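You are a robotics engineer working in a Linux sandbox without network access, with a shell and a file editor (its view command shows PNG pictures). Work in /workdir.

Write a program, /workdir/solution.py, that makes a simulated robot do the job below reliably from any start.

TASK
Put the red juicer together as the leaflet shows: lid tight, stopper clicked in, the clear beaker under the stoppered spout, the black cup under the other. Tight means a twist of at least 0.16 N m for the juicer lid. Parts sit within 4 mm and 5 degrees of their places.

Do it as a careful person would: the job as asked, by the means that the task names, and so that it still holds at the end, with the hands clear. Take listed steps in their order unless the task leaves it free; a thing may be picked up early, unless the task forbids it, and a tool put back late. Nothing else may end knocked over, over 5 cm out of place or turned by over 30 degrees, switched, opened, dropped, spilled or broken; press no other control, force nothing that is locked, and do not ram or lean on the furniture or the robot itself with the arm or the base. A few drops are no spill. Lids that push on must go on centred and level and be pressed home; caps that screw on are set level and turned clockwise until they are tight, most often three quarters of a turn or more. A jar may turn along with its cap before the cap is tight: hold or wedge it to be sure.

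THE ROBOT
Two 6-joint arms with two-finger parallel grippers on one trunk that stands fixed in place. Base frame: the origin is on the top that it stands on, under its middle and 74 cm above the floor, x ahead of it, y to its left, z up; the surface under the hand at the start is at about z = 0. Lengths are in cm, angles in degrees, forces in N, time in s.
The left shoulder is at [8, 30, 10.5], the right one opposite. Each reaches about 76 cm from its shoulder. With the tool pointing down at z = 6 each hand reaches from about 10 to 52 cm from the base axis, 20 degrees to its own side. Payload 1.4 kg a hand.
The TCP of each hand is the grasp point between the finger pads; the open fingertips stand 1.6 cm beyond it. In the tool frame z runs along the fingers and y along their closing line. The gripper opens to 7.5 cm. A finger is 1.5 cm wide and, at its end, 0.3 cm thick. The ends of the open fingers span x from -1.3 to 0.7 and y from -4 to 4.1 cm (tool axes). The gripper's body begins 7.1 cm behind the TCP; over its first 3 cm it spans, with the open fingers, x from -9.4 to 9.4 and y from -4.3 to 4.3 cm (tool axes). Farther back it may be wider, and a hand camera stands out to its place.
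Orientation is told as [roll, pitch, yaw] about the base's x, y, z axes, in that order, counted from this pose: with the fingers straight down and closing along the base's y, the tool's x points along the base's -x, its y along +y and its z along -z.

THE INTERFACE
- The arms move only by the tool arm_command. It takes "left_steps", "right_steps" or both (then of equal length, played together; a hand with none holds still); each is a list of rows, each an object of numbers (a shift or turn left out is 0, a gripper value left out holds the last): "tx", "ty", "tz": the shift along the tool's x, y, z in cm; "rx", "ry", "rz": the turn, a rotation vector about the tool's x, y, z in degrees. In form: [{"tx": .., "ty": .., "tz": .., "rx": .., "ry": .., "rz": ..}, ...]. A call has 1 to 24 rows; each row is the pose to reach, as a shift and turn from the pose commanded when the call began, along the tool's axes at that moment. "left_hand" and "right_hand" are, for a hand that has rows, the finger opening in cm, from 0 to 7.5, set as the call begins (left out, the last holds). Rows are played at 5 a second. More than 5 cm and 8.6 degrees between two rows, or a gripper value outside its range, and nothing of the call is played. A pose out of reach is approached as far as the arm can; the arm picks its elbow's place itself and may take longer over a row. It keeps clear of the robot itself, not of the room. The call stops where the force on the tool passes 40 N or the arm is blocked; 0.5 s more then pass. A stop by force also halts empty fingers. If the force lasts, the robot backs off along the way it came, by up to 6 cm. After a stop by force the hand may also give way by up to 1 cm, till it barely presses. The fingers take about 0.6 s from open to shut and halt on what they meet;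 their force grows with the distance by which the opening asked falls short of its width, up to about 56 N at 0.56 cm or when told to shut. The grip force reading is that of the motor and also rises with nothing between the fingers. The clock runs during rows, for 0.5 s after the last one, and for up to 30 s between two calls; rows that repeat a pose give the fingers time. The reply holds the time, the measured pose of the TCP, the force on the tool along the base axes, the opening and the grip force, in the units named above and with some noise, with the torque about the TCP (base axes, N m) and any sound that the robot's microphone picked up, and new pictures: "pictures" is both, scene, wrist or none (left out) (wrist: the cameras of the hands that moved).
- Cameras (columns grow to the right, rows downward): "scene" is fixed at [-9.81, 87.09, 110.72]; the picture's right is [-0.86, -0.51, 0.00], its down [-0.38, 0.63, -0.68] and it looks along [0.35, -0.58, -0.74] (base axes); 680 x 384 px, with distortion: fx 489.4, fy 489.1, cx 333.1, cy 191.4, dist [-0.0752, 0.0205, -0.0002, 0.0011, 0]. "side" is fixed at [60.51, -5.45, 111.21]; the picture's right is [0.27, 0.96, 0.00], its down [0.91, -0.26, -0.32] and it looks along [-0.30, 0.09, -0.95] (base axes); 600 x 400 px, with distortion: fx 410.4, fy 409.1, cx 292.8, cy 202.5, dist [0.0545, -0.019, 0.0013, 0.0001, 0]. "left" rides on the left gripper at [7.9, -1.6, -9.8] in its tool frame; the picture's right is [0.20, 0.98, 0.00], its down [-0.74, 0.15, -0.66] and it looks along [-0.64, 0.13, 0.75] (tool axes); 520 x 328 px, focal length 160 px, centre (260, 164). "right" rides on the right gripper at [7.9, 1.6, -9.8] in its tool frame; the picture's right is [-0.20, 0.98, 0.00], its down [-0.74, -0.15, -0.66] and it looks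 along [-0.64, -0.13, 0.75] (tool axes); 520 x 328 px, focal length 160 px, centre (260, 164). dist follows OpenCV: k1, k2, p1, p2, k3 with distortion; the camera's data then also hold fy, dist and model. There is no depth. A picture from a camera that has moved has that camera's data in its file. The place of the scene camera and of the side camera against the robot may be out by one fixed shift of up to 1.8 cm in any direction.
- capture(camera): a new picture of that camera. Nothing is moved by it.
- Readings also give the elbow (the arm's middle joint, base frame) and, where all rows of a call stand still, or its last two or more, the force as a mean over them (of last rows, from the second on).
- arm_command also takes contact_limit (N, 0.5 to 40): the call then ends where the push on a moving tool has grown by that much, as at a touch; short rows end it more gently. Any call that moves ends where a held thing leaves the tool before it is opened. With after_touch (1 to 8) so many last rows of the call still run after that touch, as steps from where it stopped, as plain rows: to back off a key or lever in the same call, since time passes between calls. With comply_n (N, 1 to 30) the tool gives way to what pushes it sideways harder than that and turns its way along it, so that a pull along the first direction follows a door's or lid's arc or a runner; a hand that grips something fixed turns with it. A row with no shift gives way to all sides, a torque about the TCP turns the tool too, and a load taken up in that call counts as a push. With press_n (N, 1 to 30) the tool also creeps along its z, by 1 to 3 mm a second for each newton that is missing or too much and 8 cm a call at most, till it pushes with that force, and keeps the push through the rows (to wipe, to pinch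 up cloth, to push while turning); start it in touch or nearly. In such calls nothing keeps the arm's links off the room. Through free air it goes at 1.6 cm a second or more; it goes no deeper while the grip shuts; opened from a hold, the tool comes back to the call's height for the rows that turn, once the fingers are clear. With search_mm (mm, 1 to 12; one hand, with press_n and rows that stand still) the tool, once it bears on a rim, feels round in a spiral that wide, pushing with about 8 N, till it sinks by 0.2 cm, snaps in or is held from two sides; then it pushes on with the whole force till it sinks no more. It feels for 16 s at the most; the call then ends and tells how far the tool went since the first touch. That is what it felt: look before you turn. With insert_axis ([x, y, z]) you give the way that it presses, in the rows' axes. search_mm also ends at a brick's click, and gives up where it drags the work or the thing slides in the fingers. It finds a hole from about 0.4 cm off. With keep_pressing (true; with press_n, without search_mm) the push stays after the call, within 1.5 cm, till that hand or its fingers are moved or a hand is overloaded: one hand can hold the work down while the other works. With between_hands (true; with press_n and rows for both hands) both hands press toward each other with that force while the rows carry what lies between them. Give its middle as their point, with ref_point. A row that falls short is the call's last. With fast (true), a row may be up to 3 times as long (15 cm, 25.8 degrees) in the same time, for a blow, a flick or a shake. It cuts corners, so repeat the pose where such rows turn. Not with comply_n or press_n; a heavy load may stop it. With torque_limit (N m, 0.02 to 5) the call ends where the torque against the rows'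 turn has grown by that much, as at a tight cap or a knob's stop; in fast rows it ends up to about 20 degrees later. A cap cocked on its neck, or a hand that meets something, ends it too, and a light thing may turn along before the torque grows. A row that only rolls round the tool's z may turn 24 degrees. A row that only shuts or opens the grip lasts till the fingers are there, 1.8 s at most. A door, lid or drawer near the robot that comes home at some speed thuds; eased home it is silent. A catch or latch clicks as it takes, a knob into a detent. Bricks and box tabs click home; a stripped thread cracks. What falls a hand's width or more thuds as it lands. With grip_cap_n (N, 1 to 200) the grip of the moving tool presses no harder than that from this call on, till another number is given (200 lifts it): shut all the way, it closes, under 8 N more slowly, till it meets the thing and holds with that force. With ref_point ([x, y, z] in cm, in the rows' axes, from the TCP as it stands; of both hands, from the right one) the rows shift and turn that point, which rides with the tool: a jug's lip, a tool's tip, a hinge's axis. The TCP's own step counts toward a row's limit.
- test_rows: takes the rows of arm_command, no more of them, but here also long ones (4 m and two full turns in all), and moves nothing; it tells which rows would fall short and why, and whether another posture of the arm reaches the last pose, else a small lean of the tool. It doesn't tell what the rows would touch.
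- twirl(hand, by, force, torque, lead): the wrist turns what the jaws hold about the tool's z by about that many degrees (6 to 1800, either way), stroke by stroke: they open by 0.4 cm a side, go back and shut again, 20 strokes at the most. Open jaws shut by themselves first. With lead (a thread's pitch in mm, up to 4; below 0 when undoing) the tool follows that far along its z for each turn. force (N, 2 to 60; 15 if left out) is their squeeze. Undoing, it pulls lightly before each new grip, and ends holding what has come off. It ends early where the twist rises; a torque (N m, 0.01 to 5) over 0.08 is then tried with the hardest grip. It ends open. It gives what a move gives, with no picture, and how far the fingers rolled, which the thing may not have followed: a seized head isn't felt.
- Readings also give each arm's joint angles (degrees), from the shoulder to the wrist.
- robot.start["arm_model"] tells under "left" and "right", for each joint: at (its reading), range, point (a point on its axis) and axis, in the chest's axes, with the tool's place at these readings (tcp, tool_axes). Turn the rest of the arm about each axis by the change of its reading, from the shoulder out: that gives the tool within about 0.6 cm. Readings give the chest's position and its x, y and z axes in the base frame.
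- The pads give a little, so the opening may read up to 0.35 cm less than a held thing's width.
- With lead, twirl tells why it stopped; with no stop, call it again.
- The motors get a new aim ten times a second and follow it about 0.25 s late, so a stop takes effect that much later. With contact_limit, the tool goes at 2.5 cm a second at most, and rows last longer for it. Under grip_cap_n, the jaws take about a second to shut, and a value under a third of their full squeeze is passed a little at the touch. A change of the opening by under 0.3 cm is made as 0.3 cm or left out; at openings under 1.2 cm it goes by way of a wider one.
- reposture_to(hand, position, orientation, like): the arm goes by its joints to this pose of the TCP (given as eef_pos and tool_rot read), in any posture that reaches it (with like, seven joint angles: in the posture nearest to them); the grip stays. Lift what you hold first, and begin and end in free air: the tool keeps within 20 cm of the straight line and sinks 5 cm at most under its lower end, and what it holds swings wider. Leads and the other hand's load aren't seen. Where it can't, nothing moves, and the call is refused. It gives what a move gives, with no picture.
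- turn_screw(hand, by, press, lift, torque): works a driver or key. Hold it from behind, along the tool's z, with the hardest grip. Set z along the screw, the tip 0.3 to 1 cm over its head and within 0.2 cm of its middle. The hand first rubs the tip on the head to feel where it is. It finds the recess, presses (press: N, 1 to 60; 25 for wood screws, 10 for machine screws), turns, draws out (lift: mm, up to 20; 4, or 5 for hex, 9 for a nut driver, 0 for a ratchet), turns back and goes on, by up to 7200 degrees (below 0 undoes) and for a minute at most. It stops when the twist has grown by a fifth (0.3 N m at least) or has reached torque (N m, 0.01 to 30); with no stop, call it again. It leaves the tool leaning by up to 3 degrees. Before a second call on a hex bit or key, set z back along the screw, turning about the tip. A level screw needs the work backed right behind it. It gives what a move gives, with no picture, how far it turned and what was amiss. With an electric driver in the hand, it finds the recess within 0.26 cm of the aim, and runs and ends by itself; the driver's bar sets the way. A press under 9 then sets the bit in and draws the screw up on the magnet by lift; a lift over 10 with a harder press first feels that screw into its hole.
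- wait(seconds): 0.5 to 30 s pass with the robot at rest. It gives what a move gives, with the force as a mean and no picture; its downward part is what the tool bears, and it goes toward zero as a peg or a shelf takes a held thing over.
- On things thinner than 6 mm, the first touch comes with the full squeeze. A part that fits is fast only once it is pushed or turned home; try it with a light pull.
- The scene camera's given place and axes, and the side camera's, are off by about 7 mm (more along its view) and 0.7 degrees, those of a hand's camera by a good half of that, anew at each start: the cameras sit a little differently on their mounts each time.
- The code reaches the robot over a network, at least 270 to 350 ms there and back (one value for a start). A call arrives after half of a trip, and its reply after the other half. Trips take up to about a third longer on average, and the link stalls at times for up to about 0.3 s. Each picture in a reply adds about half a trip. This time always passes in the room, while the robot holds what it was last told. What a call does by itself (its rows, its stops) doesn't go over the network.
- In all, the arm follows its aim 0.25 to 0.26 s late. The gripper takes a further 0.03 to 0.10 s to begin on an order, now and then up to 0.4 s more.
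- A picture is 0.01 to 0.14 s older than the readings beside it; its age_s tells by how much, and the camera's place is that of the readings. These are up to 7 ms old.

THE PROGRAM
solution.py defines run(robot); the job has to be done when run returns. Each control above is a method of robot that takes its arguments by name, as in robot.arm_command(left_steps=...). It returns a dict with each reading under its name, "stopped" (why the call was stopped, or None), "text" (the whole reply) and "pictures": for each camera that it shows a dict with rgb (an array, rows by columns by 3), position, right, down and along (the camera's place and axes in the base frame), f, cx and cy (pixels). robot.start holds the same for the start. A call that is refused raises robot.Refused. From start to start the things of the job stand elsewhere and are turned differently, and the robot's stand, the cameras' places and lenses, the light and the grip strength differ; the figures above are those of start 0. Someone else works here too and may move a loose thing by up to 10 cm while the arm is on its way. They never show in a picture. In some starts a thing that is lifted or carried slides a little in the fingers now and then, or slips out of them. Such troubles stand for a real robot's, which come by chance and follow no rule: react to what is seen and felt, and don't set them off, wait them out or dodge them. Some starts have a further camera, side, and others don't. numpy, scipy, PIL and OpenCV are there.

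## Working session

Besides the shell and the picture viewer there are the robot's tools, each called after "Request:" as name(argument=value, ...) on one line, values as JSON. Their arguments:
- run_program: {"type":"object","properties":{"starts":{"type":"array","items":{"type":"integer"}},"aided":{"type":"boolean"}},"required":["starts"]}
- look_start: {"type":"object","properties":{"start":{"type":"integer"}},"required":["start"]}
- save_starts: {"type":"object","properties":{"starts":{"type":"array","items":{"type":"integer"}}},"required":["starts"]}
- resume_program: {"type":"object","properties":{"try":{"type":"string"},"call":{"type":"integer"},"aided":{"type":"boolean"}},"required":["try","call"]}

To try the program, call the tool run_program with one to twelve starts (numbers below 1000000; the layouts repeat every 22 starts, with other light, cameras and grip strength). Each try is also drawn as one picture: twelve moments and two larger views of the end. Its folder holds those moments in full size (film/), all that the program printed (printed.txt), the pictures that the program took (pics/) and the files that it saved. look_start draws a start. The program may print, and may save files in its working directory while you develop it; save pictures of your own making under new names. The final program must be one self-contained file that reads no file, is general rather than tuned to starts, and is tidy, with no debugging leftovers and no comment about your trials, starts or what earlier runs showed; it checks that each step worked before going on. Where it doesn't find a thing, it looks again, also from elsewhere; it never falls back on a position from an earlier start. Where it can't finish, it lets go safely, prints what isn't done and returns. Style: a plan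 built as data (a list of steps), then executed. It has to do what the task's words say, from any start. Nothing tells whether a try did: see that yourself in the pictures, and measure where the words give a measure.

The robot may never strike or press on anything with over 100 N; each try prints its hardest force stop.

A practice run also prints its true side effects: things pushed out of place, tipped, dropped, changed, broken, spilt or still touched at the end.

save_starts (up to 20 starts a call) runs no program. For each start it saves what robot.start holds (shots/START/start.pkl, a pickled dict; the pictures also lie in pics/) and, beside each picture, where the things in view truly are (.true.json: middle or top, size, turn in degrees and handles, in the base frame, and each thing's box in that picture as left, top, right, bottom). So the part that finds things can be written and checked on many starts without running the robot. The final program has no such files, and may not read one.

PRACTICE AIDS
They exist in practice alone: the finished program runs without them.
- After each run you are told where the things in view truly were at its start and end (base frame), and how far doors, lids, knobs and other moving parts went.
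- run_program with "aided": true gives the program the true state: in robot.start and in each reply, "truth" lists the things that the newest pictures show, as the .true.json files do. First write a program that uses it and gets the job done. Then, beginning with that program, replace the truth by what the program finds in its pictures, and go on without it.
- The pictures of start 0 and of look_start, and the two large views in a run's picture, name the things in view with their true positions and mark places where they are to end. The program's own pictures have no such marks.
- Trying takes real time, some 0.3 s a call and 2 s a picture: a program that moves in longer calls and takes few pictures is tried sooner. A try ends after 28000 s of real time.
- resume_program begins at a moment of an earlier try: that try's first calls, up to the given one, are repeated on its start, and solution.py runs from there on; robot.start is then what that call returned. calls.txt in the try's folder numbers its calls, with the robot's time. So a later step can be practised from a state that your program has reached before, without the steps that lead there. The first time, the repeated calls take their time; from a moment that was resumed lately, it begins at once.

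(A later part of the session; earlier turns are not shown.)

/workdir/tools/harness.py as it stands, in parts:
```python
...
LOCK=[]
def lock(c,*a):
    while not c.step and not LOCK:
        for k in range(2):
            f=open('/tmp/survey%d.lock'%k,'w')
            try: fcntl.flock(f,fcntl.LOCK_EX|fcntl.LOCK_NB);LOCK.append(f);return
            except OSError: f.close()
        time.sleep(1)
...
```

```bash
cd /workdir; cat src/cell.py src/finding.py
```

```text
from itertools import islice
from hands import *
# --- cut ---

# ----------------------------------------------------------------------------------------
# The work cell: both hands, the cameras, and what is known of the parts and of the clutter.
# ----------------------------------------------------------------------------------------

CONFIRMED = 0.5                     # share of a part's expected edges that proves it to be there
CERTAIN = 0.6                       # share that does so where it was not expected
MISSING = 0.35                      # share under which it may have gone
VANTAGES = np.array([standing(yaw=heading) @ pose(axes=euler("y", -tilt) @ TOOL_DOWN @ euler("z", roll)) @ pose((1, 0, -back))
                     for heading in range(0, 360, 20) for tilt in (20, 35, 50, 65)
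                     for roll in (-90, 0, 90) for back in (13, 22)])


class Cell:
    def __init__(self, robot):
        self.robot, self.belief = robot, Belief()
        self.hands = [Hand(robot, side, self.belief) for side in SIDES]
        self.cameras = {name: Frame(self.belief, None, camera_pose(data), spreads(1.2, 0.7))
                        for name, data in robot.start["pictures"].items() if name not in SIDES}
        self.things, self.clutter = {}, cKDTree(np.empty((0, 3)))
        self.screwed = 0.0              # degrees by which the lid has been turned on its thread

    def other(self, hand):
        return self.hands[hand is self.hands[0]]

    def pose_of(self, name):
        """A part's pose; None stands for the table."""
        return self.things[name].pose if name else np.eye(4)

    def scene(self, *without):
        """The poses of the parts, less the named ones and those that ride on them."""
        gone = [self.things[name] for name in without if name in self.things]
        return {name: thing.pose for name, thing in self.things.items() if not thing.rides_on(gone)}

    def less(self, names):
        """The cell as it would be without some loose parts."""
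        rest = copy.copy(self)
        rest.things = {name: thing for name, thing in self.things.items() if name not in names}
        return rest

    def loose(self):
        """The parts that stand on the table."""
        return [name for name, thing in self.things.items() if thing.parent is None]

    def bottom_of(self, name):
        """The part on the table that a part rides on, or that it is."""
        return next((other for other in self.loose() if name not in self.scene(other)), name)

    def put(self, name, on, frame, deviations):
        """Take a part to have this pose in the room, and to rest on another one or on the table."""
        parent = self.things.get(on)
        local = inverse(parent.pose) @ frame if parent else PARTS[name].at_rest(frame)
        if name not in self.things:
            self.things[name] = Frame(self.belief, parent, local, np.zeros(6))
        self.things[name].reset(parent, local, np.zeros(6))
        self.things[name].loosen(deviations)

    # -- seeing ---------------------------------------------------------------------------

    def hide_robot(self, picture, holder=None):
        picture.hide_spheres(np.vstack([MAST_SPHERES] + [
            hand.tool.chain.column if hand is holder else hand.spheres() for hand in self.hands]))
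        return picture

    def hand_picture(self, hand, lasting=False):
        """A picture from a hand's camera; a lasting one can still be used once the hand has moved."""
        picture = self.hide_robot(hand.capture(), hand)
        if lasting:
            if hand.opening > WIDE_OPEN - 0.2:
                hand.check_mount(picture)
            picture.camera = hand.camera.frozen()
        return picture

    def fixed_pictures(self, reply=None):
        """A picture from each fixed camera: a new one, or the one in a reply."""
        return [self.hide_robot(Picture((reply or self.robot.capture(camera=name))["pictures"][name], camera))
                for name, camera in self.cameras.items()]

    def track(self, picture, name):
        """Refine a part's pose from a picture.  Returns how well it shows there; None if out of sight."""
        picture.refresh()
        thing, scene = self.things[name], self.scene()
        outline = Outline.of_part(picture, scene, name)
        if outline.weights.sum() < 6:
            return None
        jacobian = relative_jacobian(thing, picture.camera)
        prior, twist = self.belief.doubt(jacobian) + MODEL_ERROR, np.zeros(6)
        if outline.wander(picture, thing.pose, prior) > 1.5:
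            twist = outline.search(picture, thing.pose, prior)
            outline = Outline.of_part(picture, {**scene, name: twisted(thing.pose, twist)}, name)
            if outline.weights.sum() < 6:
                return 0.0
        twist, posterior, agreement = outline.fit(picture, thing.pose, prior, twist)
        if agreement > CONFIRMED and twist @ np.linalg.solve(prior, twist) < 40:
            self.belief.update(jacobian, prior, twist, posterior)
            return agreement
        return min(agreement, CONFIRMED)

    def confirms(self, picture, name):
        return (self.track(picture, name) or 0) > CONFIRMED

    def study(self, picture, within=45):
        """Track the parts near a camera, those that look largest first; returns how well each shows."""
        distances = {name: np.linalg.norm(apply(frame, PARTS[name].middle) - picture.eye[:3, 3])
                     for name, frame in self.scene().items()}
        names = sorted(distances, key=lambda name: distances[name] / PARTS[name].span)
        agreements = {name: self.track(picture, name) for name in names if distances[name] < within}
        return {name: agreement for name, agreement in agreements.items() if agreement is not None}

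    def look(self, hand, name=None):
        """Look with a hand's camera; returns the parts that it confirms.  A named one is searched for."""
        picture = self.hand_picture(hand)
        seen = {part for part, agreement in self.study(picture).items() if agreement > CONFIRMED}

        def nearby():
            self.things[name].loosen(spreads(0.6, 5))
            return self.track(picture, name) or 0

        if name and name not in seen and self.belief.tried(nearby, CERTAIN) > CERTAIN:
            seen.add(name)
        return seen

    def find(self, name, pictures, bar=MISSING, toppled=False):
        """Search the table for a part whose outline shows better than a bar.  Returns whether it was found."""
        known = self.pose_of(name) if name in self.things else None
        rests = [picture.without(self.scene(name)) for picture in pictures]
        pictures = sorted(pictures, key=Picture.slack)

        def showing(frame):
            self.put(name, None, frame, spreads(pictures[0].slack() + 0.8, 6))
            agreements = [self.track(picture, name) for picture in pictures]
            agreements = [agreement for agreement in agreements if agreement is not None]
            return np.mean(agreements) if agreements and np.percentile(agreements, 75) > CONFIRMED else 0

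        frames = likeliest(islice(candidates(rests, name, known), 3), 3)
        if toppled:
            lying = (option for heading in range(0, 360, 15) for option in islice(candidates(rests, name, known, heading), 1))
            frames = sorted(frames + likeliest(lying, 8), key=lambda frame: -self.belief.tried(partial(showing, frame)))
        for frame in frames:
            if self.belief.tried(partial(showing, frame), bar) > bar:
                return True
            if known is None:
                self.things.pop(name)
        return False

    def map_clutter(self, pictures):
        """Carve out what else stands on the table.  Where the arms stand and park, there is known to be room."""
        points = clutter_points(pictures, self.scene())
        arms = np.vstack([hand.spheres(mirrored(PARKED, hand.side)) for hand in self.hands])
        feet = np.array([hand.tool.chain.foot for hand in self.hands])
        self.clutter = cKDTree(points[((cdist(points, arms[:, :3]) - arms[:, 3]).min(1) > 4.5)
                                      & (cdist(points[:, :2], feet[:, :2]).min(1) > 12)])

    def review(self):
        """Check the table with the fixed cameras, and follow up the parts that have been moved."""
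        pictures = self.fixed_pictures()
        reports = [self.study(picture, np.inf) for picture in pictures]
        for name in self.loose():
            if max((report[name] for report in reports if name in report), default=1) < MISSING:
                self.find(name, pictures)

    def views(self, point, count=3, name=None):
        """Yield new pictures of a point, or of the part that is there, each time from another side."""
        sights = []
        for _ in range(count):
            options = [(*self.vantage(hand, point, sights, name), hand) for hand in self.hands if not hand.load]
            cost, target, hand = min(options, key=lambda option: option[0])
            if np.isinf(cost):
                return
            if not self.other(hand).load:
                self.park(self.other(hand))
            self.travel(hand, target, WIDE_OPEN)
            sights.append(unit(hand.camera.pose[:3, 3] - point))
            yield [self.hand_picture(hand, lasting=True), *self.fixed_pictures()]

    def vantage(self, hand, point, sights, name):
        """The cost and the pose of a hand's best view of a point, away from the sights tried before."""
        space, tools = self.space(hand, parked=not self.other(hand).load), shifted(VANTAGES, point)
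        tools = tools[tools[:, 2, 3] > 16]
        eyes = apply(tools, hand.mount[None, :3, 3])[:, 0]
        line = np.insert(np.linspace(point, eyes, 10, axis=1), 3, 1.5, axis=-1)
        blocked = np.clip(1 - self.space(hand, self.scene(name)).gaps_to_things(line) / 2, 0, 1).mean(1)
        repeated = np.max([unit(eyes - point) @ sight for sight in sights] + [0 * blocked + 0.5], axis=0)
        cost = (space.strain(tools[:, None], WIDE_OPEN, 2) + 8 * np.abs(unit(eyes - point)[:, 2] - 0.65)
                + np.linalg.norm(eyes - point, axis=1) / 4 + 40 * blocked + 20 * repeated)
        return cost.min(), tools[cost.argmin()]

    def measure(self, name):
        """Find the exact place of a part beside the base: where three views together show its edges best."""
        thing, base, pictures = self.things[name], self.things["base"], []
        base.loosen(spreads(0.1, 1))
        for fresh in self.views(apply(thing.pose, PARTS[name].middle), 3, name):
            for picture in fresh:
                self.less([name]).study(picture, np.inf)
            pictures.append(fresh[0])
        for step in (0.1, 0.025):
            shifts, support = step * np.mgrid[-15:16, -15:16, :1].reshape(3, -1).T, 0
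            for picture in pictures:
                picture.refresh()
                outline = Outline.of_part(picture, self.scene(), name, 2)
                support += outline.support(picture, thing.pose, shifts) if len(outline.points) else 0
            thing.reset(base, inverse(base.pose) @ thing.pose @ pose(shifts[np.argmax(support)]), spreads(0.01, 0.1))
        thing.ride_on(None)
        if max((self.track(picture, name) or 0 for picture in pictures), default=0) < MISSING:
            self.locate(name)
            raise Failure(f"the {name} does not show where it was set down")

    def locate(self, name):
        """Find a part that is not where it was thought to be."""
        place, pictures = self.pose_of(name)[:3, 3] * (1, 1, 0), []
        for fresh in self.views(place + PARTS[name].middle, 3, name):
            for picture in fresh:
                self.study(picture)
            pictures = [picture for picture in pictures if picture.camera not in self.cameras.values()] + fresh
            if self.find(name, pictures, 0.7) or self.find(name, pictures, toppled=not PARTS[name].period):
                return
        raise Failure(f"the {name} is not to be found on the table")

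    # -- moving ---------------------------------------------------------------------------

    def space(self, hand, scene=None, parked=False):
        """The room for one hand, with the other one where it is or parked."""
        other = self.other(hand)
        spheres = other.spheres(mirrored(PARKED, other.side) if parked else None)
        return Space(hand.tool.true_chain(), self.scene() if scene is None else scene, self.clutter, spheres,
                     hand.mishaps)

    def travel(self, hand, target, opening=None):
        """Take the hand through free air to a pose."""
        for _ in range(3):
            space = self.space(hand, self.scene(hand.load))
            load = hand.load and (hand.load, self.things[hand.load].local)
            postures = space.path(hand.joints, space.chain.solve(target), max(hand.opening, opening or 0), load)
            if postures is None:
                break
            hand.swing(postures, opening=opening)
            if hand.is_at(target, spreads(2.5, 10)):
                return
        raise Failure(f"the {hand.side} hand has no free way")

    def park(self, hand):
        target = hand.tool.true_chain().forward(mirrored(PARKED, hand.side))[0]
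        if np.linalg.norm(target[:3, 3] - hand.pose[:3, 3]) > 4:
            self.travel(hand, target)
from scipy import ndimage
from vision import *
# --- cut ---

# ----------------------------------------------------------------------------------------
# Searching the whole table for a part.
# ----------------------------------------------------------------------------------------

PITCH = 0.6
PLAUSIBLE = 0.2                     # likeness from which a place is worth a closer look
GRID = np.stack(np.meshgrid(np.arange(0, 66, PITCH), np.arange(-88, 88, PITCH), 0, indexing="ij"), axis=-1)[:, :, 0]
WITHIN_REACH = np.hypot(GRID[..., 0] - 8, np.abs(GRID[..., 1]) - 30) < 63


def resemblance(colours, paints):
    """How well colours match paints, from 0 to 1."""
    expected, shading, tinge = (np.float32([getattr(paint, field) for paint in paints])
                                for field in ("colour", "shading", "tinge"))
    seen, known = (np.maximum(values @ np.float32([1, 1, 1]) / 3, 0.08)[..., None] for values in (colours, expected))
    hues = (colours - seen) / seen - (expected - known) / known
    return np.exp(-0.5 * ((np.log(seen / known)[..., 0] / shading) ** 2 + np.square(hues).sum(-1) / (2 * tinge ** 2)))


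@dataclass
class Template:
    """How a part's round pieces look from its +x side, in an order that lets the first few points stand for all."""
    edges: np.ndarray
    tangents: np.ndarray
    faint: np.ndarray
    patches: np.ndarray
    paints: list

    def match(self, picture, frames, scales, count):
        """For each pose: how much it looks like the part, and which share of the part can be seen."""
        edges, patches = self.edges[:count], self.patches[:count // 2]
        pixels = picture.project(np.vstack([edges, edges + 0.05 * self.tangents[:count], patches]), frames)[0]
        pixels, ahead, spots = np.split(pixels, [len(edges), 2 * len(edges)], axis=1)
        misses = picture.off_edge(pixels, (ahead - pixels)[..., ::-1] * np.float32([-1, 1]), self.faint[:count])
        hues = resemblance(picture.image[picture.indices(spots)], self.paints[:count // 2])
        shown, bare = picture.covers(pixels), picture.covers(spots)
        outline = (np.exp(-misses / (0.8 + 0.3 * scales[:, None])) * shown).sum(1) / (shown.sum(1) + count / 24)
        return outline * np.sqrt((hues * bare).sum(1) / (bare.sum(1) + count / 48)), shown.mean(1)


def scattered(points, count):
    """Indices of points, each as far as can be from those before it."""
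    chosen, room = [0], np.inf
    while len(chosen) < min(count, len(points)):
        room = np.minimum(room, np.linalg.norm(points - points[chosen[-1]], axis=1))
        chosen.append(room.argmax())
    return np.array(chosen)


@cache
def template(name, elevation, heading):
    axes, rest = euler("y", -elevation) @ np.array([(0, 0, -1), (1, 0, 0), (0, -1, 0)]), PARTS[name].resting(heading)
    blank = dict(rgb=np.full((200, 200, 3), 200), f=350, cx=100, cy=100)
    camera = Frame(Belief(), None, pose(apply(rest, PARTS[name].middle) - 55 * axes[:, 2], axes), np.zeros(6))
    picture, scene = Picture(blank, camera), {name: rest}
    outline = Outline.of_part(picture, scene, name, 1.5, round_only=True)
    rims = picture.project(outline.points, rest)[0]
    faint = outline.contrasts[:, 2] < 0.2
    edges = np.flatnonzero(~faint | (faint.mean() > 0.9))
    edges = edges[scattered(rims[edges], 48)]
    patches, paints = zip(*((point, solid.paint) for solid in PARTS[name].solids if solid.round
                            for point in thinned(solid.surface(0.3), 0.4)))
    pixels = picture.project(patches, rest)[0]
    colours = shade(scene, picture.eye[:3, 3], picture.rays(pixels))
    own = np.array([np.abs(colour - paint.colour).max() < 0.05 if paint.opacity == 1 else colour.min() > 0.62
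                    for colour, paint in zip(colours, paints)])
    depth = cKDTree(rims).query(pixels)[0] * own
    inside = np.flatnonzero(depth > min(4, np.percentile(depth[own], 70)))
    inside = inside[scattered(pixels[inside], 24)]
    return Template(apply(rest, outline.points[edges]), outline.tangents[edges] @ rest[:3, :3].T, faint[edges],
                    apply(rest, patches)[inside], [paints[index] for index in inside])


def evidence(picture, name, heading):
    """For each place on the grid, how much it looks like the part at rest, and how well it can be seen."""
    likeness, weights = np.zeros((2, *WITHIN_REACH.shape))
    middles = GRID + apply(PARTS[name].resting(heading), PARTS[name].middle)
    toward, (pixels, depths) = picture.eye[:3, 3] - middles, picture.project(middles)
    scales = picture.focal / np.linalg.norm(toward, axis=-1)
    elevations = 10 * np.round(np.degrees(np.arcsin(unit(toward)[..., 2])) / 10)
    yaws, turns = np.degrees(np.arctan2(toward[..., 1], toward[..., 0])), np.zeros_like(scales)
    if heading is not None:
        turns = np.round((heading - yaws) / 30) % 12 * 30
        yaws = heading - turns
    open_places = WITHIN_REACH & (depths > 8) & (pixels > 0).all(-1) & (pixels < picture.size).all(-1) & (elevations > 10)
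    for count in (10, 48):
        for elevation, turn in set(zip(elevations[open_places], turns[open_places])):
            group = open_places & (elevations == elevation) & (turns == turn)
            likeness[group], weights[group] = template(name, elevation, None if heading is None else turn).match(
                picture, standing(*GRID[group].T, yaws[group]), scales[group], count)
        open_places &= likeness > max(0.08, np.percentile(likeness, 96))
        likeness[~open_places] = 0
    return likeness, weights ** 2 * np.minimum(scales / 4, 1.3)


def yaw_merits(picture, name, place, yaws):
    """For each yaw, how well the pieces that stick out of a part's round body show where they should."""
    solids = PARTS[name].solids
    points, paints = zip(*((point, solid.paint) for solid in solids if not solid.round
                           for point in thinned(solid.surface(0.5), 1.2)))
    pixels = picture.project(points, standing(*place, yaws))[0]
    rays = picture.rays(pixels.reshape(-1, 2))
    clear = np.all([np.isinf(solid.hits(picture.eye[:3, 3] - place, rays)).all(1)
                    for solid in solids if solid.round and solid.paint.opacity == 1], axis=0)
    matches = resemblance(picture.image[picture.indices(pixels)], paints) - 0.3
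    return (matches * (picture.covers(pixels) & clear.reshape(matches.shape))).mean(1)


def candidates(pictures, name, last_seen, heading=None):
    """Yield the merits and poses of a part's likely places, best first: upright, or lying toward a heading."""
    likeness, weights = np.swapaxes([evidence(picture, name, heading) for picture in pictures], 0, 1)
    votes, reaches = likeness * weights, [int(1.8 * picture.slack() / PITCH + 0.5) for picture in pictures]
    pooled = [sum(ndimage.maximum_filter(layer, 2 * reach + 1) for layer, reach in zip(layers, reaches))
              for layers in (votes, weights)]
    merits, yaws = pooled[0] / (pooled[1] + 0.5), np.arange(0, PARTS[name].period or 1, 5)
    if last_seen is not None:
        yaws = yaws + yaw_of(last_seen) * (heading is None)
        merits *= np.interp(np.linalg.norm(GRID - last_seen[:3, 3] * (1, 1, 0), axis=-1), (12, 35), (1, 0.5))
    while merits.max() > 0:
        peak = GRID.reshape(-1, 3)[merits.argmax()]
        steps = np.abs(GRID - peak).max(-1) / PITCH
        nearby = np.array([np.where(steps < reach + 0.5, layer, 0).ravel() for layer, reach in zip(votes, reaches)])
        places, shares = GRID.reshape(-1, 3)[nearby.argmax(1)], nearby.max(1)
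        turns = sum(share * yaw_merits(picture, name, place, yaws)
                    for picture, place, share in zip(pictures, places, shares) if share > 0 and len(yaws) > 1)
        place = places[np.argmax(shares / (np.array(reaches) + 2))]
        yield merits.max(), standing(*place, yaws[np.argmax(turns)]) @ PARTS[name].resting(heading)
        merits[steps * PITCH < 4] = 0


def likeliest(options, count):
    """Of merits and poses, the poses of the best few that are worth a closer look."""
    return [frame for merit, frame in sorted(options, key=lambda option: -option[0])[:count] if merit > PLAUSIBLE]


def clutter_points(pictures, scene):
    """Points of whatever else stands on the table: pictures show them as filled, and none as empty."""
    points = np.stack(np.meshgrid(np.arange(4, 74, 1.5), np.arange(-90, 90, 1.5), np.arange(1, 28, 2.0)), axis=-1)
    filled, empty = np.zeros((2, *points.shape[:-1]))
    for picture in (picture.without(scene) for picture in pictures):
        slope = np.hypot(*picture.gradient())
        plain = cv2.medianBlur(np.uint8((slope < 0.025) & (resemblance(picture.image, [TABLE]) > 0.1)), 3)
        (pixels, depths), seen = picture.project(points), picture.shows(points)
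        room = cv2.distanceTransform(plain, cv2.DIST_L2, 3)[picture.indices(pixels)] * depths / picture.focal
        empty += seen & (room > 0.2 + picture.slack())
        filled += seen & (room < 0.3)
    heights = (points[..., 2] * ((np.cumsum(empty, axis=-1) == 0) & (filled > 1))).max(-1)
    footprints = cKDTree(np.vstack([apply(frame, PARTS[name].skin)[:, :2] for name, frame in scene.items()]))
    apart = footprints.query(points[..., 0, :2])[0]
    solid = (apart > 2) & (heights > 0) & (filled[..., :2].sum(-1) > 2)
    cores = solid & (apart > 4) & (ndimage.convolve(np.int_(solid), np.ones((3, 3), int)) > 2)
    solid &= ndimage.binary_dilation(cores, np.ones((3, 3)))
    heights = (apart > 2) * ndimage.grey_closing(solid * heights, 7)
    return points[points[..., 2] <= heights[..., None]]
```

```bash
cd /workdir; sed -i 's/^def lock(c,\*a):/def lock(c,*a,**k_):/' tools/harness.py; grep -n "def lock" tools/harness.py
```

```text
88:def lock(c,*a,**k_):
```

Request:
run_program(starts=[0,7,13], aided=true)

```text
start 0: the program ran to its end; ended at 557 s after 230 calls; force stops 0; side effects: none; picture: runs/032_start0/film.png
truly, at the start (base frame, cm): juicer base middle [49.1, -4.4, 9.0], turned -102.0 degrees; juicer drum middle [42.3, 27.1, 3.8], turned -81.0 degrees; wiper frame middle [21.8, 31.4, 2.5], turned -93.0 degrees; juicer strainer middle [45.9, 9.5, 3.2], turned 85.0 degrees; auger middle [10.8, 0.5, 3.7], turned -179.0 degrees; hopper middle [21.3, -35.5, 2.6], turned 32.0 degrees; pusher middle [34.9, -2.7, 4.5], turned 76.0 degrees; juice beaker middle [25.5, 9.4, 5.3], turned 44.0 degrees; pulp cup middle [47.8, -39.8, 5.3], turned -130.0 degrees; juicer lid middle [52.0, -22.8, 3.8], turned 178.0 degrees;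 spout stopper middle [32.1, -26.6, 1.3], turned 60.0 degrees; leaflet middle [61.9, 29.0, 13.3], turned -90.0 degrees; beet shot bottle middle [37.0, -51.5, 4.1], turned -121.0 degrees; berry shot bottle middle [45.5, -52.0, 4.1], turned -80.0 degrees; carrot shot bottle middle [28.5, -51.0, 4.1], turned -84.0 degrees; melon shot bottle middle [43.0, -59.2, 4.1], turned -113.0 degrees
truly, at the end (base frame, cm): juicer base middle [49.1, -4.4, 9.0], turned -102.0 degrees; juicer drum middle [42.3, 27.1, 3.8], turned -81.0 degrees; wiper frame middle [21.8, 31.4, 2.5], turned -93.0 degrees; juicer strainer middle [56.2, -34.7, 3.2], turned -146.0 degrees; auger middle [32.7, -0.2, 3.7], turned -106.0 degrees; hopper middle [23.1, 12.4, 2.6], turned 60.0 degrees; pusher middle [28.3, 19.6, 4.5], turned 128.0 degrees; juice beaker middle [38.4, 9.3, 5.3], turned 119.0 degrees; pulp cup middle [29.0, -11.1, 5.3], turned -136.0 degrees; juicer lid middle [52.0, -22.8, 3.8], turned 178.0 degrees; spout stopper middle [14.2, -22.5, 1.2], turned 142.0 degrees; orange slice middle [25.2, 67.9, 1.7], turned -90.0 degrees; pineapple ring middle [33.6, 67.9, 1.7], turned 111.0 degrees; kiwi slice middle [16.8, 67.9, 1.7], turned 178.0 degrees; pineapple ring middle [8.4, 67.9, 1.7], turned 44.0 degrees; pineapple ring middle [25.2, 76.3, 1.7], turned -23.0 degrees
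done

start 7: the program ran to its end; ended at 671 s after 296 calls; force stops 0; side effects: none; picture: runs/032_start7/film.png
truly, at the start (base frame, cm): juicer base middle [41.2, 28.5, 9.0], turned -98.0 degrees; juicer drum middle [39.0, 70.8, 3.8], turned 89.0 degrees; wiper frame middle [12.5, 64.1, 2.5], turned -22.0 degrees; juicer strainer middle [36.7, 42.1, 3.2], turned -177.0 degrees; auger middle [13.2, 51.0, 3.7], turned 91.0 degrees; hopper middle [26.6, 2.7, 2.6], turned -1.0 degrees; pusher middle [27.3, 38.5, 4.5], turned -28.0 degrees; juice beaker middle [23.0, 28.7, 5.3], turned -14.0 degrees; pulp cup middle [9.1, 16.2, 5.3], turned 63.0 degrees; juicer lid middle [42.9, 6.0, 3.8], turned -91.0 degrees; spout stopper middle [20.6, 41.8, 1.3], turned -46.0 degrees; melon shot bottle middle [43.0, -24.2, 4.1], turned -113.0 degrees; coconut shot bottle middle [34.0, -24.0, 4.1], turned -117.0 degrees; beet shot bottle middle [37.0, -16.5, 4.1], turned -121.0 degrees; berry shot bottle middle [45.5, -17.0, 4.1], turned -80.0 degrees; kale shot bottle middle [26.0, -32.0, 4.1], turned -88.0 degrees
truly, at the end (base frame, cm): juicer base middle [41.2, 28.5, 9.0], turned -98.0 degrees; juicer drum middle [39.0, 70.8, 3.8], turned 89.0 degrees; wiper frame middle [12.5, 64.1, 2.5], turned -22.0 degrees; juicer strainer middle [18.7, -8.7, 3.2], turned -139.0 degrees; auger middle [29.2, 16.8, 3.7], turned 64.0 degrees; hopper middle [29.9, -7.8, 2.6], turned 52.0 degrees; pusher middle [35.0, 52.8, 4.5], turned -8.0 degrees; juice beaker middle [43.0, 54.7, 5.3], turned -81.0 degrees; pulp cup middle [13.6, 13.1, 3.3], turned 123.0 degrees; juicer lid middle [42.9, 6.0, 3.8], turned -91.0 degrees; spout stopper middle [20.6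, 41.8, 1.3], turned -46.0 degrees; kale shot bottle middle [26.0, -32.0, 4.1], turned -88.0 degrees; carrot shot bottle middle [28.5, -16.0, 4.1], turned -84.0 degrees; week rack middle [41.0, -42.0, 1.5], turned -90.0 degrees; beet shot bottle middle [37.0, -16.5, 4.1], turned -121.0 degrees; ginger shot bottle middle [26.0, -23.5, 4.1], turned -125.0 degrees
done

start 13: the program ran to its end; ended at 593 s after 269 calls; force stops 0; side effects: none; picture: runs/032_start13/film.png
truly, at the start (base frame, cm): juicer base middle [47.0, 28.0, 9.0], turned -85.0 degrees; juicer drum middle [41.2, 65.7, 3.8], turned -81.0 degrees; wiper frame middle [23.6, 73.5, 2.5], turned 89.0 degrees; juicer strainer middle [18.5, 19.0, 3.2], turned -146.0 degrees; auger middle [14.6, 47.1, 3.7], turned 128.0 degrees; hopper middle [13.2, -3.5, 2.6], turned -168.0 degrees; pusher middle [18.5, 7.8, 4.5], turned 75.0 degrees; juice beaker middle [28.4, 48.0, 5.3], turned 7.0 degrees; pulp cup middle [39.0, -4.2, 5.3], turned -142.0 degrees; juicer lid middle [45.6, 11.6, 3.8], turned -101.0 degrees; spout stopper middle [27.4, 16.9, 1.3], turned 150.0 degrees; melon shot bottle middle [43.0, -24.2, 4.1], turned -113.0 degrees; coconut shot bottle middle [34.0, -24.0, 4.1], turned -117.0 degrees; beet shot bottle middle [37.0, -16.5, 4.1], turned -121.0 degrees; berry shot bottle middle [45.5, -17.0, 4.1], turned -80.0 degrees; week rack middle [41.0, -42.0, 1.5], turned -90.0 degrees
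truly, at the end (base frame, cm): juicer base middle [47.0, 28.0, 9.0], turned -85.0 degrees; juicer drum middle [41.2, 65.7, 3.8], turned -81.0 degrees; wiper frame middle [23.6, 73.5, 2.5], turned 89.0 degrees; juicer strainer middle [21.2, 58.3, 3.2], turned -138.0 degrees; auger middle [31.0, 24.3, 3.7], turned 38.0 degrees; hopper middle [21.2, -5.4, 2.6], turned -82.0 degrees; pusher middle [30.9, 36.3, 4.5], turned 145.0 degrees; juice beaker middle [41.3, 44.1, 5.3], turned -73.0 degrees; pulp cup middle [37.2, -3.6, 5.3], turned -154.0 degrees; juicer lid middle [45.6, 11.6, 3.8], turned -101.0 degrees; spout stopper middle [27.4, 16.9, 1.3], turned 150.0 degrees; carrot shot bottle middle [28.5, -16.0, 4.1], turned -84.0 degrees; ginger shot bottle middle [26.0, -23.5, 4.1], turned -125.0 degrees; beet shot bottle middle [37.0, -16.5, 4.1], turned -121.0 degrees; coconut shot bottle middle [34.0, -24.0, 4.1], turned -117.0 degrees; kale shot bottle middle [26.0, -32.0, 4.1], turned -88.0 degrees
done
```

```bash
cd /workdir; for s in 0 7 13; do echo == $s; grep -E "RESULT|find #|stand up|END|STOP|NOTE" runs/032_start$s/dev.txt | cut -c1-170; done
```

```text
== 0
Could not stand up auger: dropped on purpose.
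  find #41 auger 0.7 False False  true (34.1 -8.0 2.8) cpu28
  find #41 auger 0 True True (33.8 -7.7 2.9) tilt80 true (34.1 -8.0 2.8) cpu39
RESULT auger tilt 0 (32.7 -0.2 3.7) est (32.5 0.3 3.6)
Could not stand up pusher: no drop pose.
RESULT pusher tilt 0 (28.3 19.6 4.5) est (28.0 20.1 4.4)
  STOP #124 stopped in row 18 (right hand): the held thing left the tool; the commanded pose is now the measured one
Could not stand up cup: the right hand lost the cup.
  find #131 cup 0.7 False True (28.8 -10.7 5.2) tilt0 true (29.0 -11.1 5.3) cpu55
RESULT cup tilt 0 (29.0 -11.1 5.3) est (28.8 -10.7 5.2)
Could not stand up strainer: dropped on purpose.
  NOTE #149 heard thud
  find #153 strainer 0.7 False False  true (56.2 -34.7 3.2) cpu60
  find #153 strainer 0 True False  true (56.2 -34.7 3.2) cpu71
  find #158 strainer 0.7 False False  true (56.2 -34.7 3.2) cpu72
  find #158 strainer 0 True True (55.8 -33.0 3.1) tilt0 true (56.2 -34.7 3.2) cpu81
RESULT strainer tilt 180 (56.2 -34.7 3.2) est (55.8 -33.0 3.1)
Could not stand up beaker: dropped on purpose.
  find #180 beaker 0.7 False False  true (16.5 -14.6 3.3) cpu85
  find #180 beaker 0 True True (16.3 -14.2 3.1) tilt88 true (16.5 -14.6 3.3) cpu96
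RESULT beaker tilt 0 (38.4 9.3 5.3) est (38.1 9.8 5.2)
Could not stand up hopper: dropped on purpose.
  find #226 hopper 0.7 False False  true (23.1 12.4 2.6) cpu107
  find #226 hopper 0 True True (22.9 12.9 2.5) tilt0 true (23.1 12.4 2.6) cpu121
RESULT hopper tilt 0 (23.1 12.4 2.6) est (22.9 12.9 2.5)
END done call 230 sim538 real777 cpu121 MB328
== 7
Could not stand up auger: dropped on purpose.
  find #44 auger 0.7 False False  true (42.2 53.4 2.8) cpu24
  find #44 auger 0 True True (43.4 52.7 2.9) tilt80 true (42.2 53.4 2.8) cpu37
Could not stand up auger: no grip.
RESULT auger tilt 0 (29.2 16.8 3.7) est (30.4 16.1 3.6)
Could not stand up pusher: no drop pose.
RESULT pusher tilt 0 (35.0 52.8 4.5) est (36.1 52.1 4.4)
Could not stand up cup: dropped on purpose.
  find #172 cup 0.7 False False  true (16.1 9.3 3.3) cpu65
  find #172 cup 0 True True (17.3 8.5 3.2) tilt87 true (16.1 9.3 3.3) cpu76
  find #178 cup 0.7 False False  true (13.6 13.1 3.3) cpu102
  find #178 cup 0 True True (14.8 12.4 3.2) tilt87 true (13.6 13.1 3.3) cpu111
Could not stand up cup: the cup has been moved.
Could not stand up cup: no grip.
Could not stand up cup: no grip.
RESULT cup FAILED
Could not stand up strainer: dropped on purpose.
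  find #200 strainer 0.7 False False  true (15.7 -9.9 3.6) cpu116
  find #200 strainer 0 True True (17.2 -10.6 3.6) tilt75 true (15.7 -9.9 3.6) cpu131
RESULT strainer tilt 0 (18.7 -8.7 3.2) est (20.3 -9.3 3.1)
Could not stand up beaker: dropped on purpose.
  find #245 beaker 0.7 False False  true (29.4 39.4 3.3) cpu143
  find #245 beaker 0 True True (30.7 38.6 3.3) tilt87 true (29.4 39.4 3.3) cpu156
RESULT beaker tilt 0 (43.0 54.7 5.3) est (44.4 54.1 5.2)
Could not stand up hopper: dropped on purpose.
  find #292 hopper 0.7 False True (31.5 -8.4 2.5) tilt0 true (29.9 -7.8 2.6) cpu169
RESULT hopper tilt 0 (29.9 -7.8 2.6) est (31.5 -8.4 2.5)
END done call 296 sim666 real968 cpu169 MB341
== 13
Could not stand up auger: no drop pose.
RESULT auger tilt 0 (31.0 24.3 3.7) est (30.1 24.1 3.6)
Could not stand up pusher: no drop pose.
RESULT pusher tilt 0 (30.9 36.3 4.5) est (30.0 36.0 4.4)
Could not stand up cup: dropped on purpose.
  find #102 cup 0.7 False False  true (49.6 -6.3 3.3) cpu34
  find #102 cup 0 True True (48.8 -6.6 3.2) tilt87 true (49.6 -6.3 3.3) cpu42
RESULT cup tilt 0 (37.2 -3.6 5.3) est (36.3 -3.8 5.2)
Could not stand up strainer: dropped on purpose.
  find #149 strainer 0.7 False False  true (17.6 42.6 3.6) cpu53
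  find #149 strainer 0 True True (16.8 42.6 3.7) tilt77 true (17.6 42.6 3.6) cpu66
RESULT strainer tilt 0 (21.2 58.3 3.2) est (20.2 58.3 3.1)
Could not stand up beaker: dropped on purpose.
  find #196 beaker 0.7 False False  true (34.4 45.4 3.3) cpu76
  find #196 beaker 0 True True (33.5 45.5 3.3) tilt87 true (34.4 45.4 3.3) cpu88
RESULT beaker tilt 0 (41.3 44.1 5.3) est (40.2 44.2 5.3)
Could not stand up hopper: dropped on purpose.
  find #243 hopper 0.7 False False  true (26.8 -0.8 3.9) cpu99
  find #243 hopper 0 True True (25.8 -0.9 3.9) tilt56 true (26.8 -0.8 3.9) cpu112
RESULT hopper tilt 0 (21.2 -5.4 2.6) est (20.2 -5.5 2.6)
END done call 269 sim590 real818 cpu120 MB355
```

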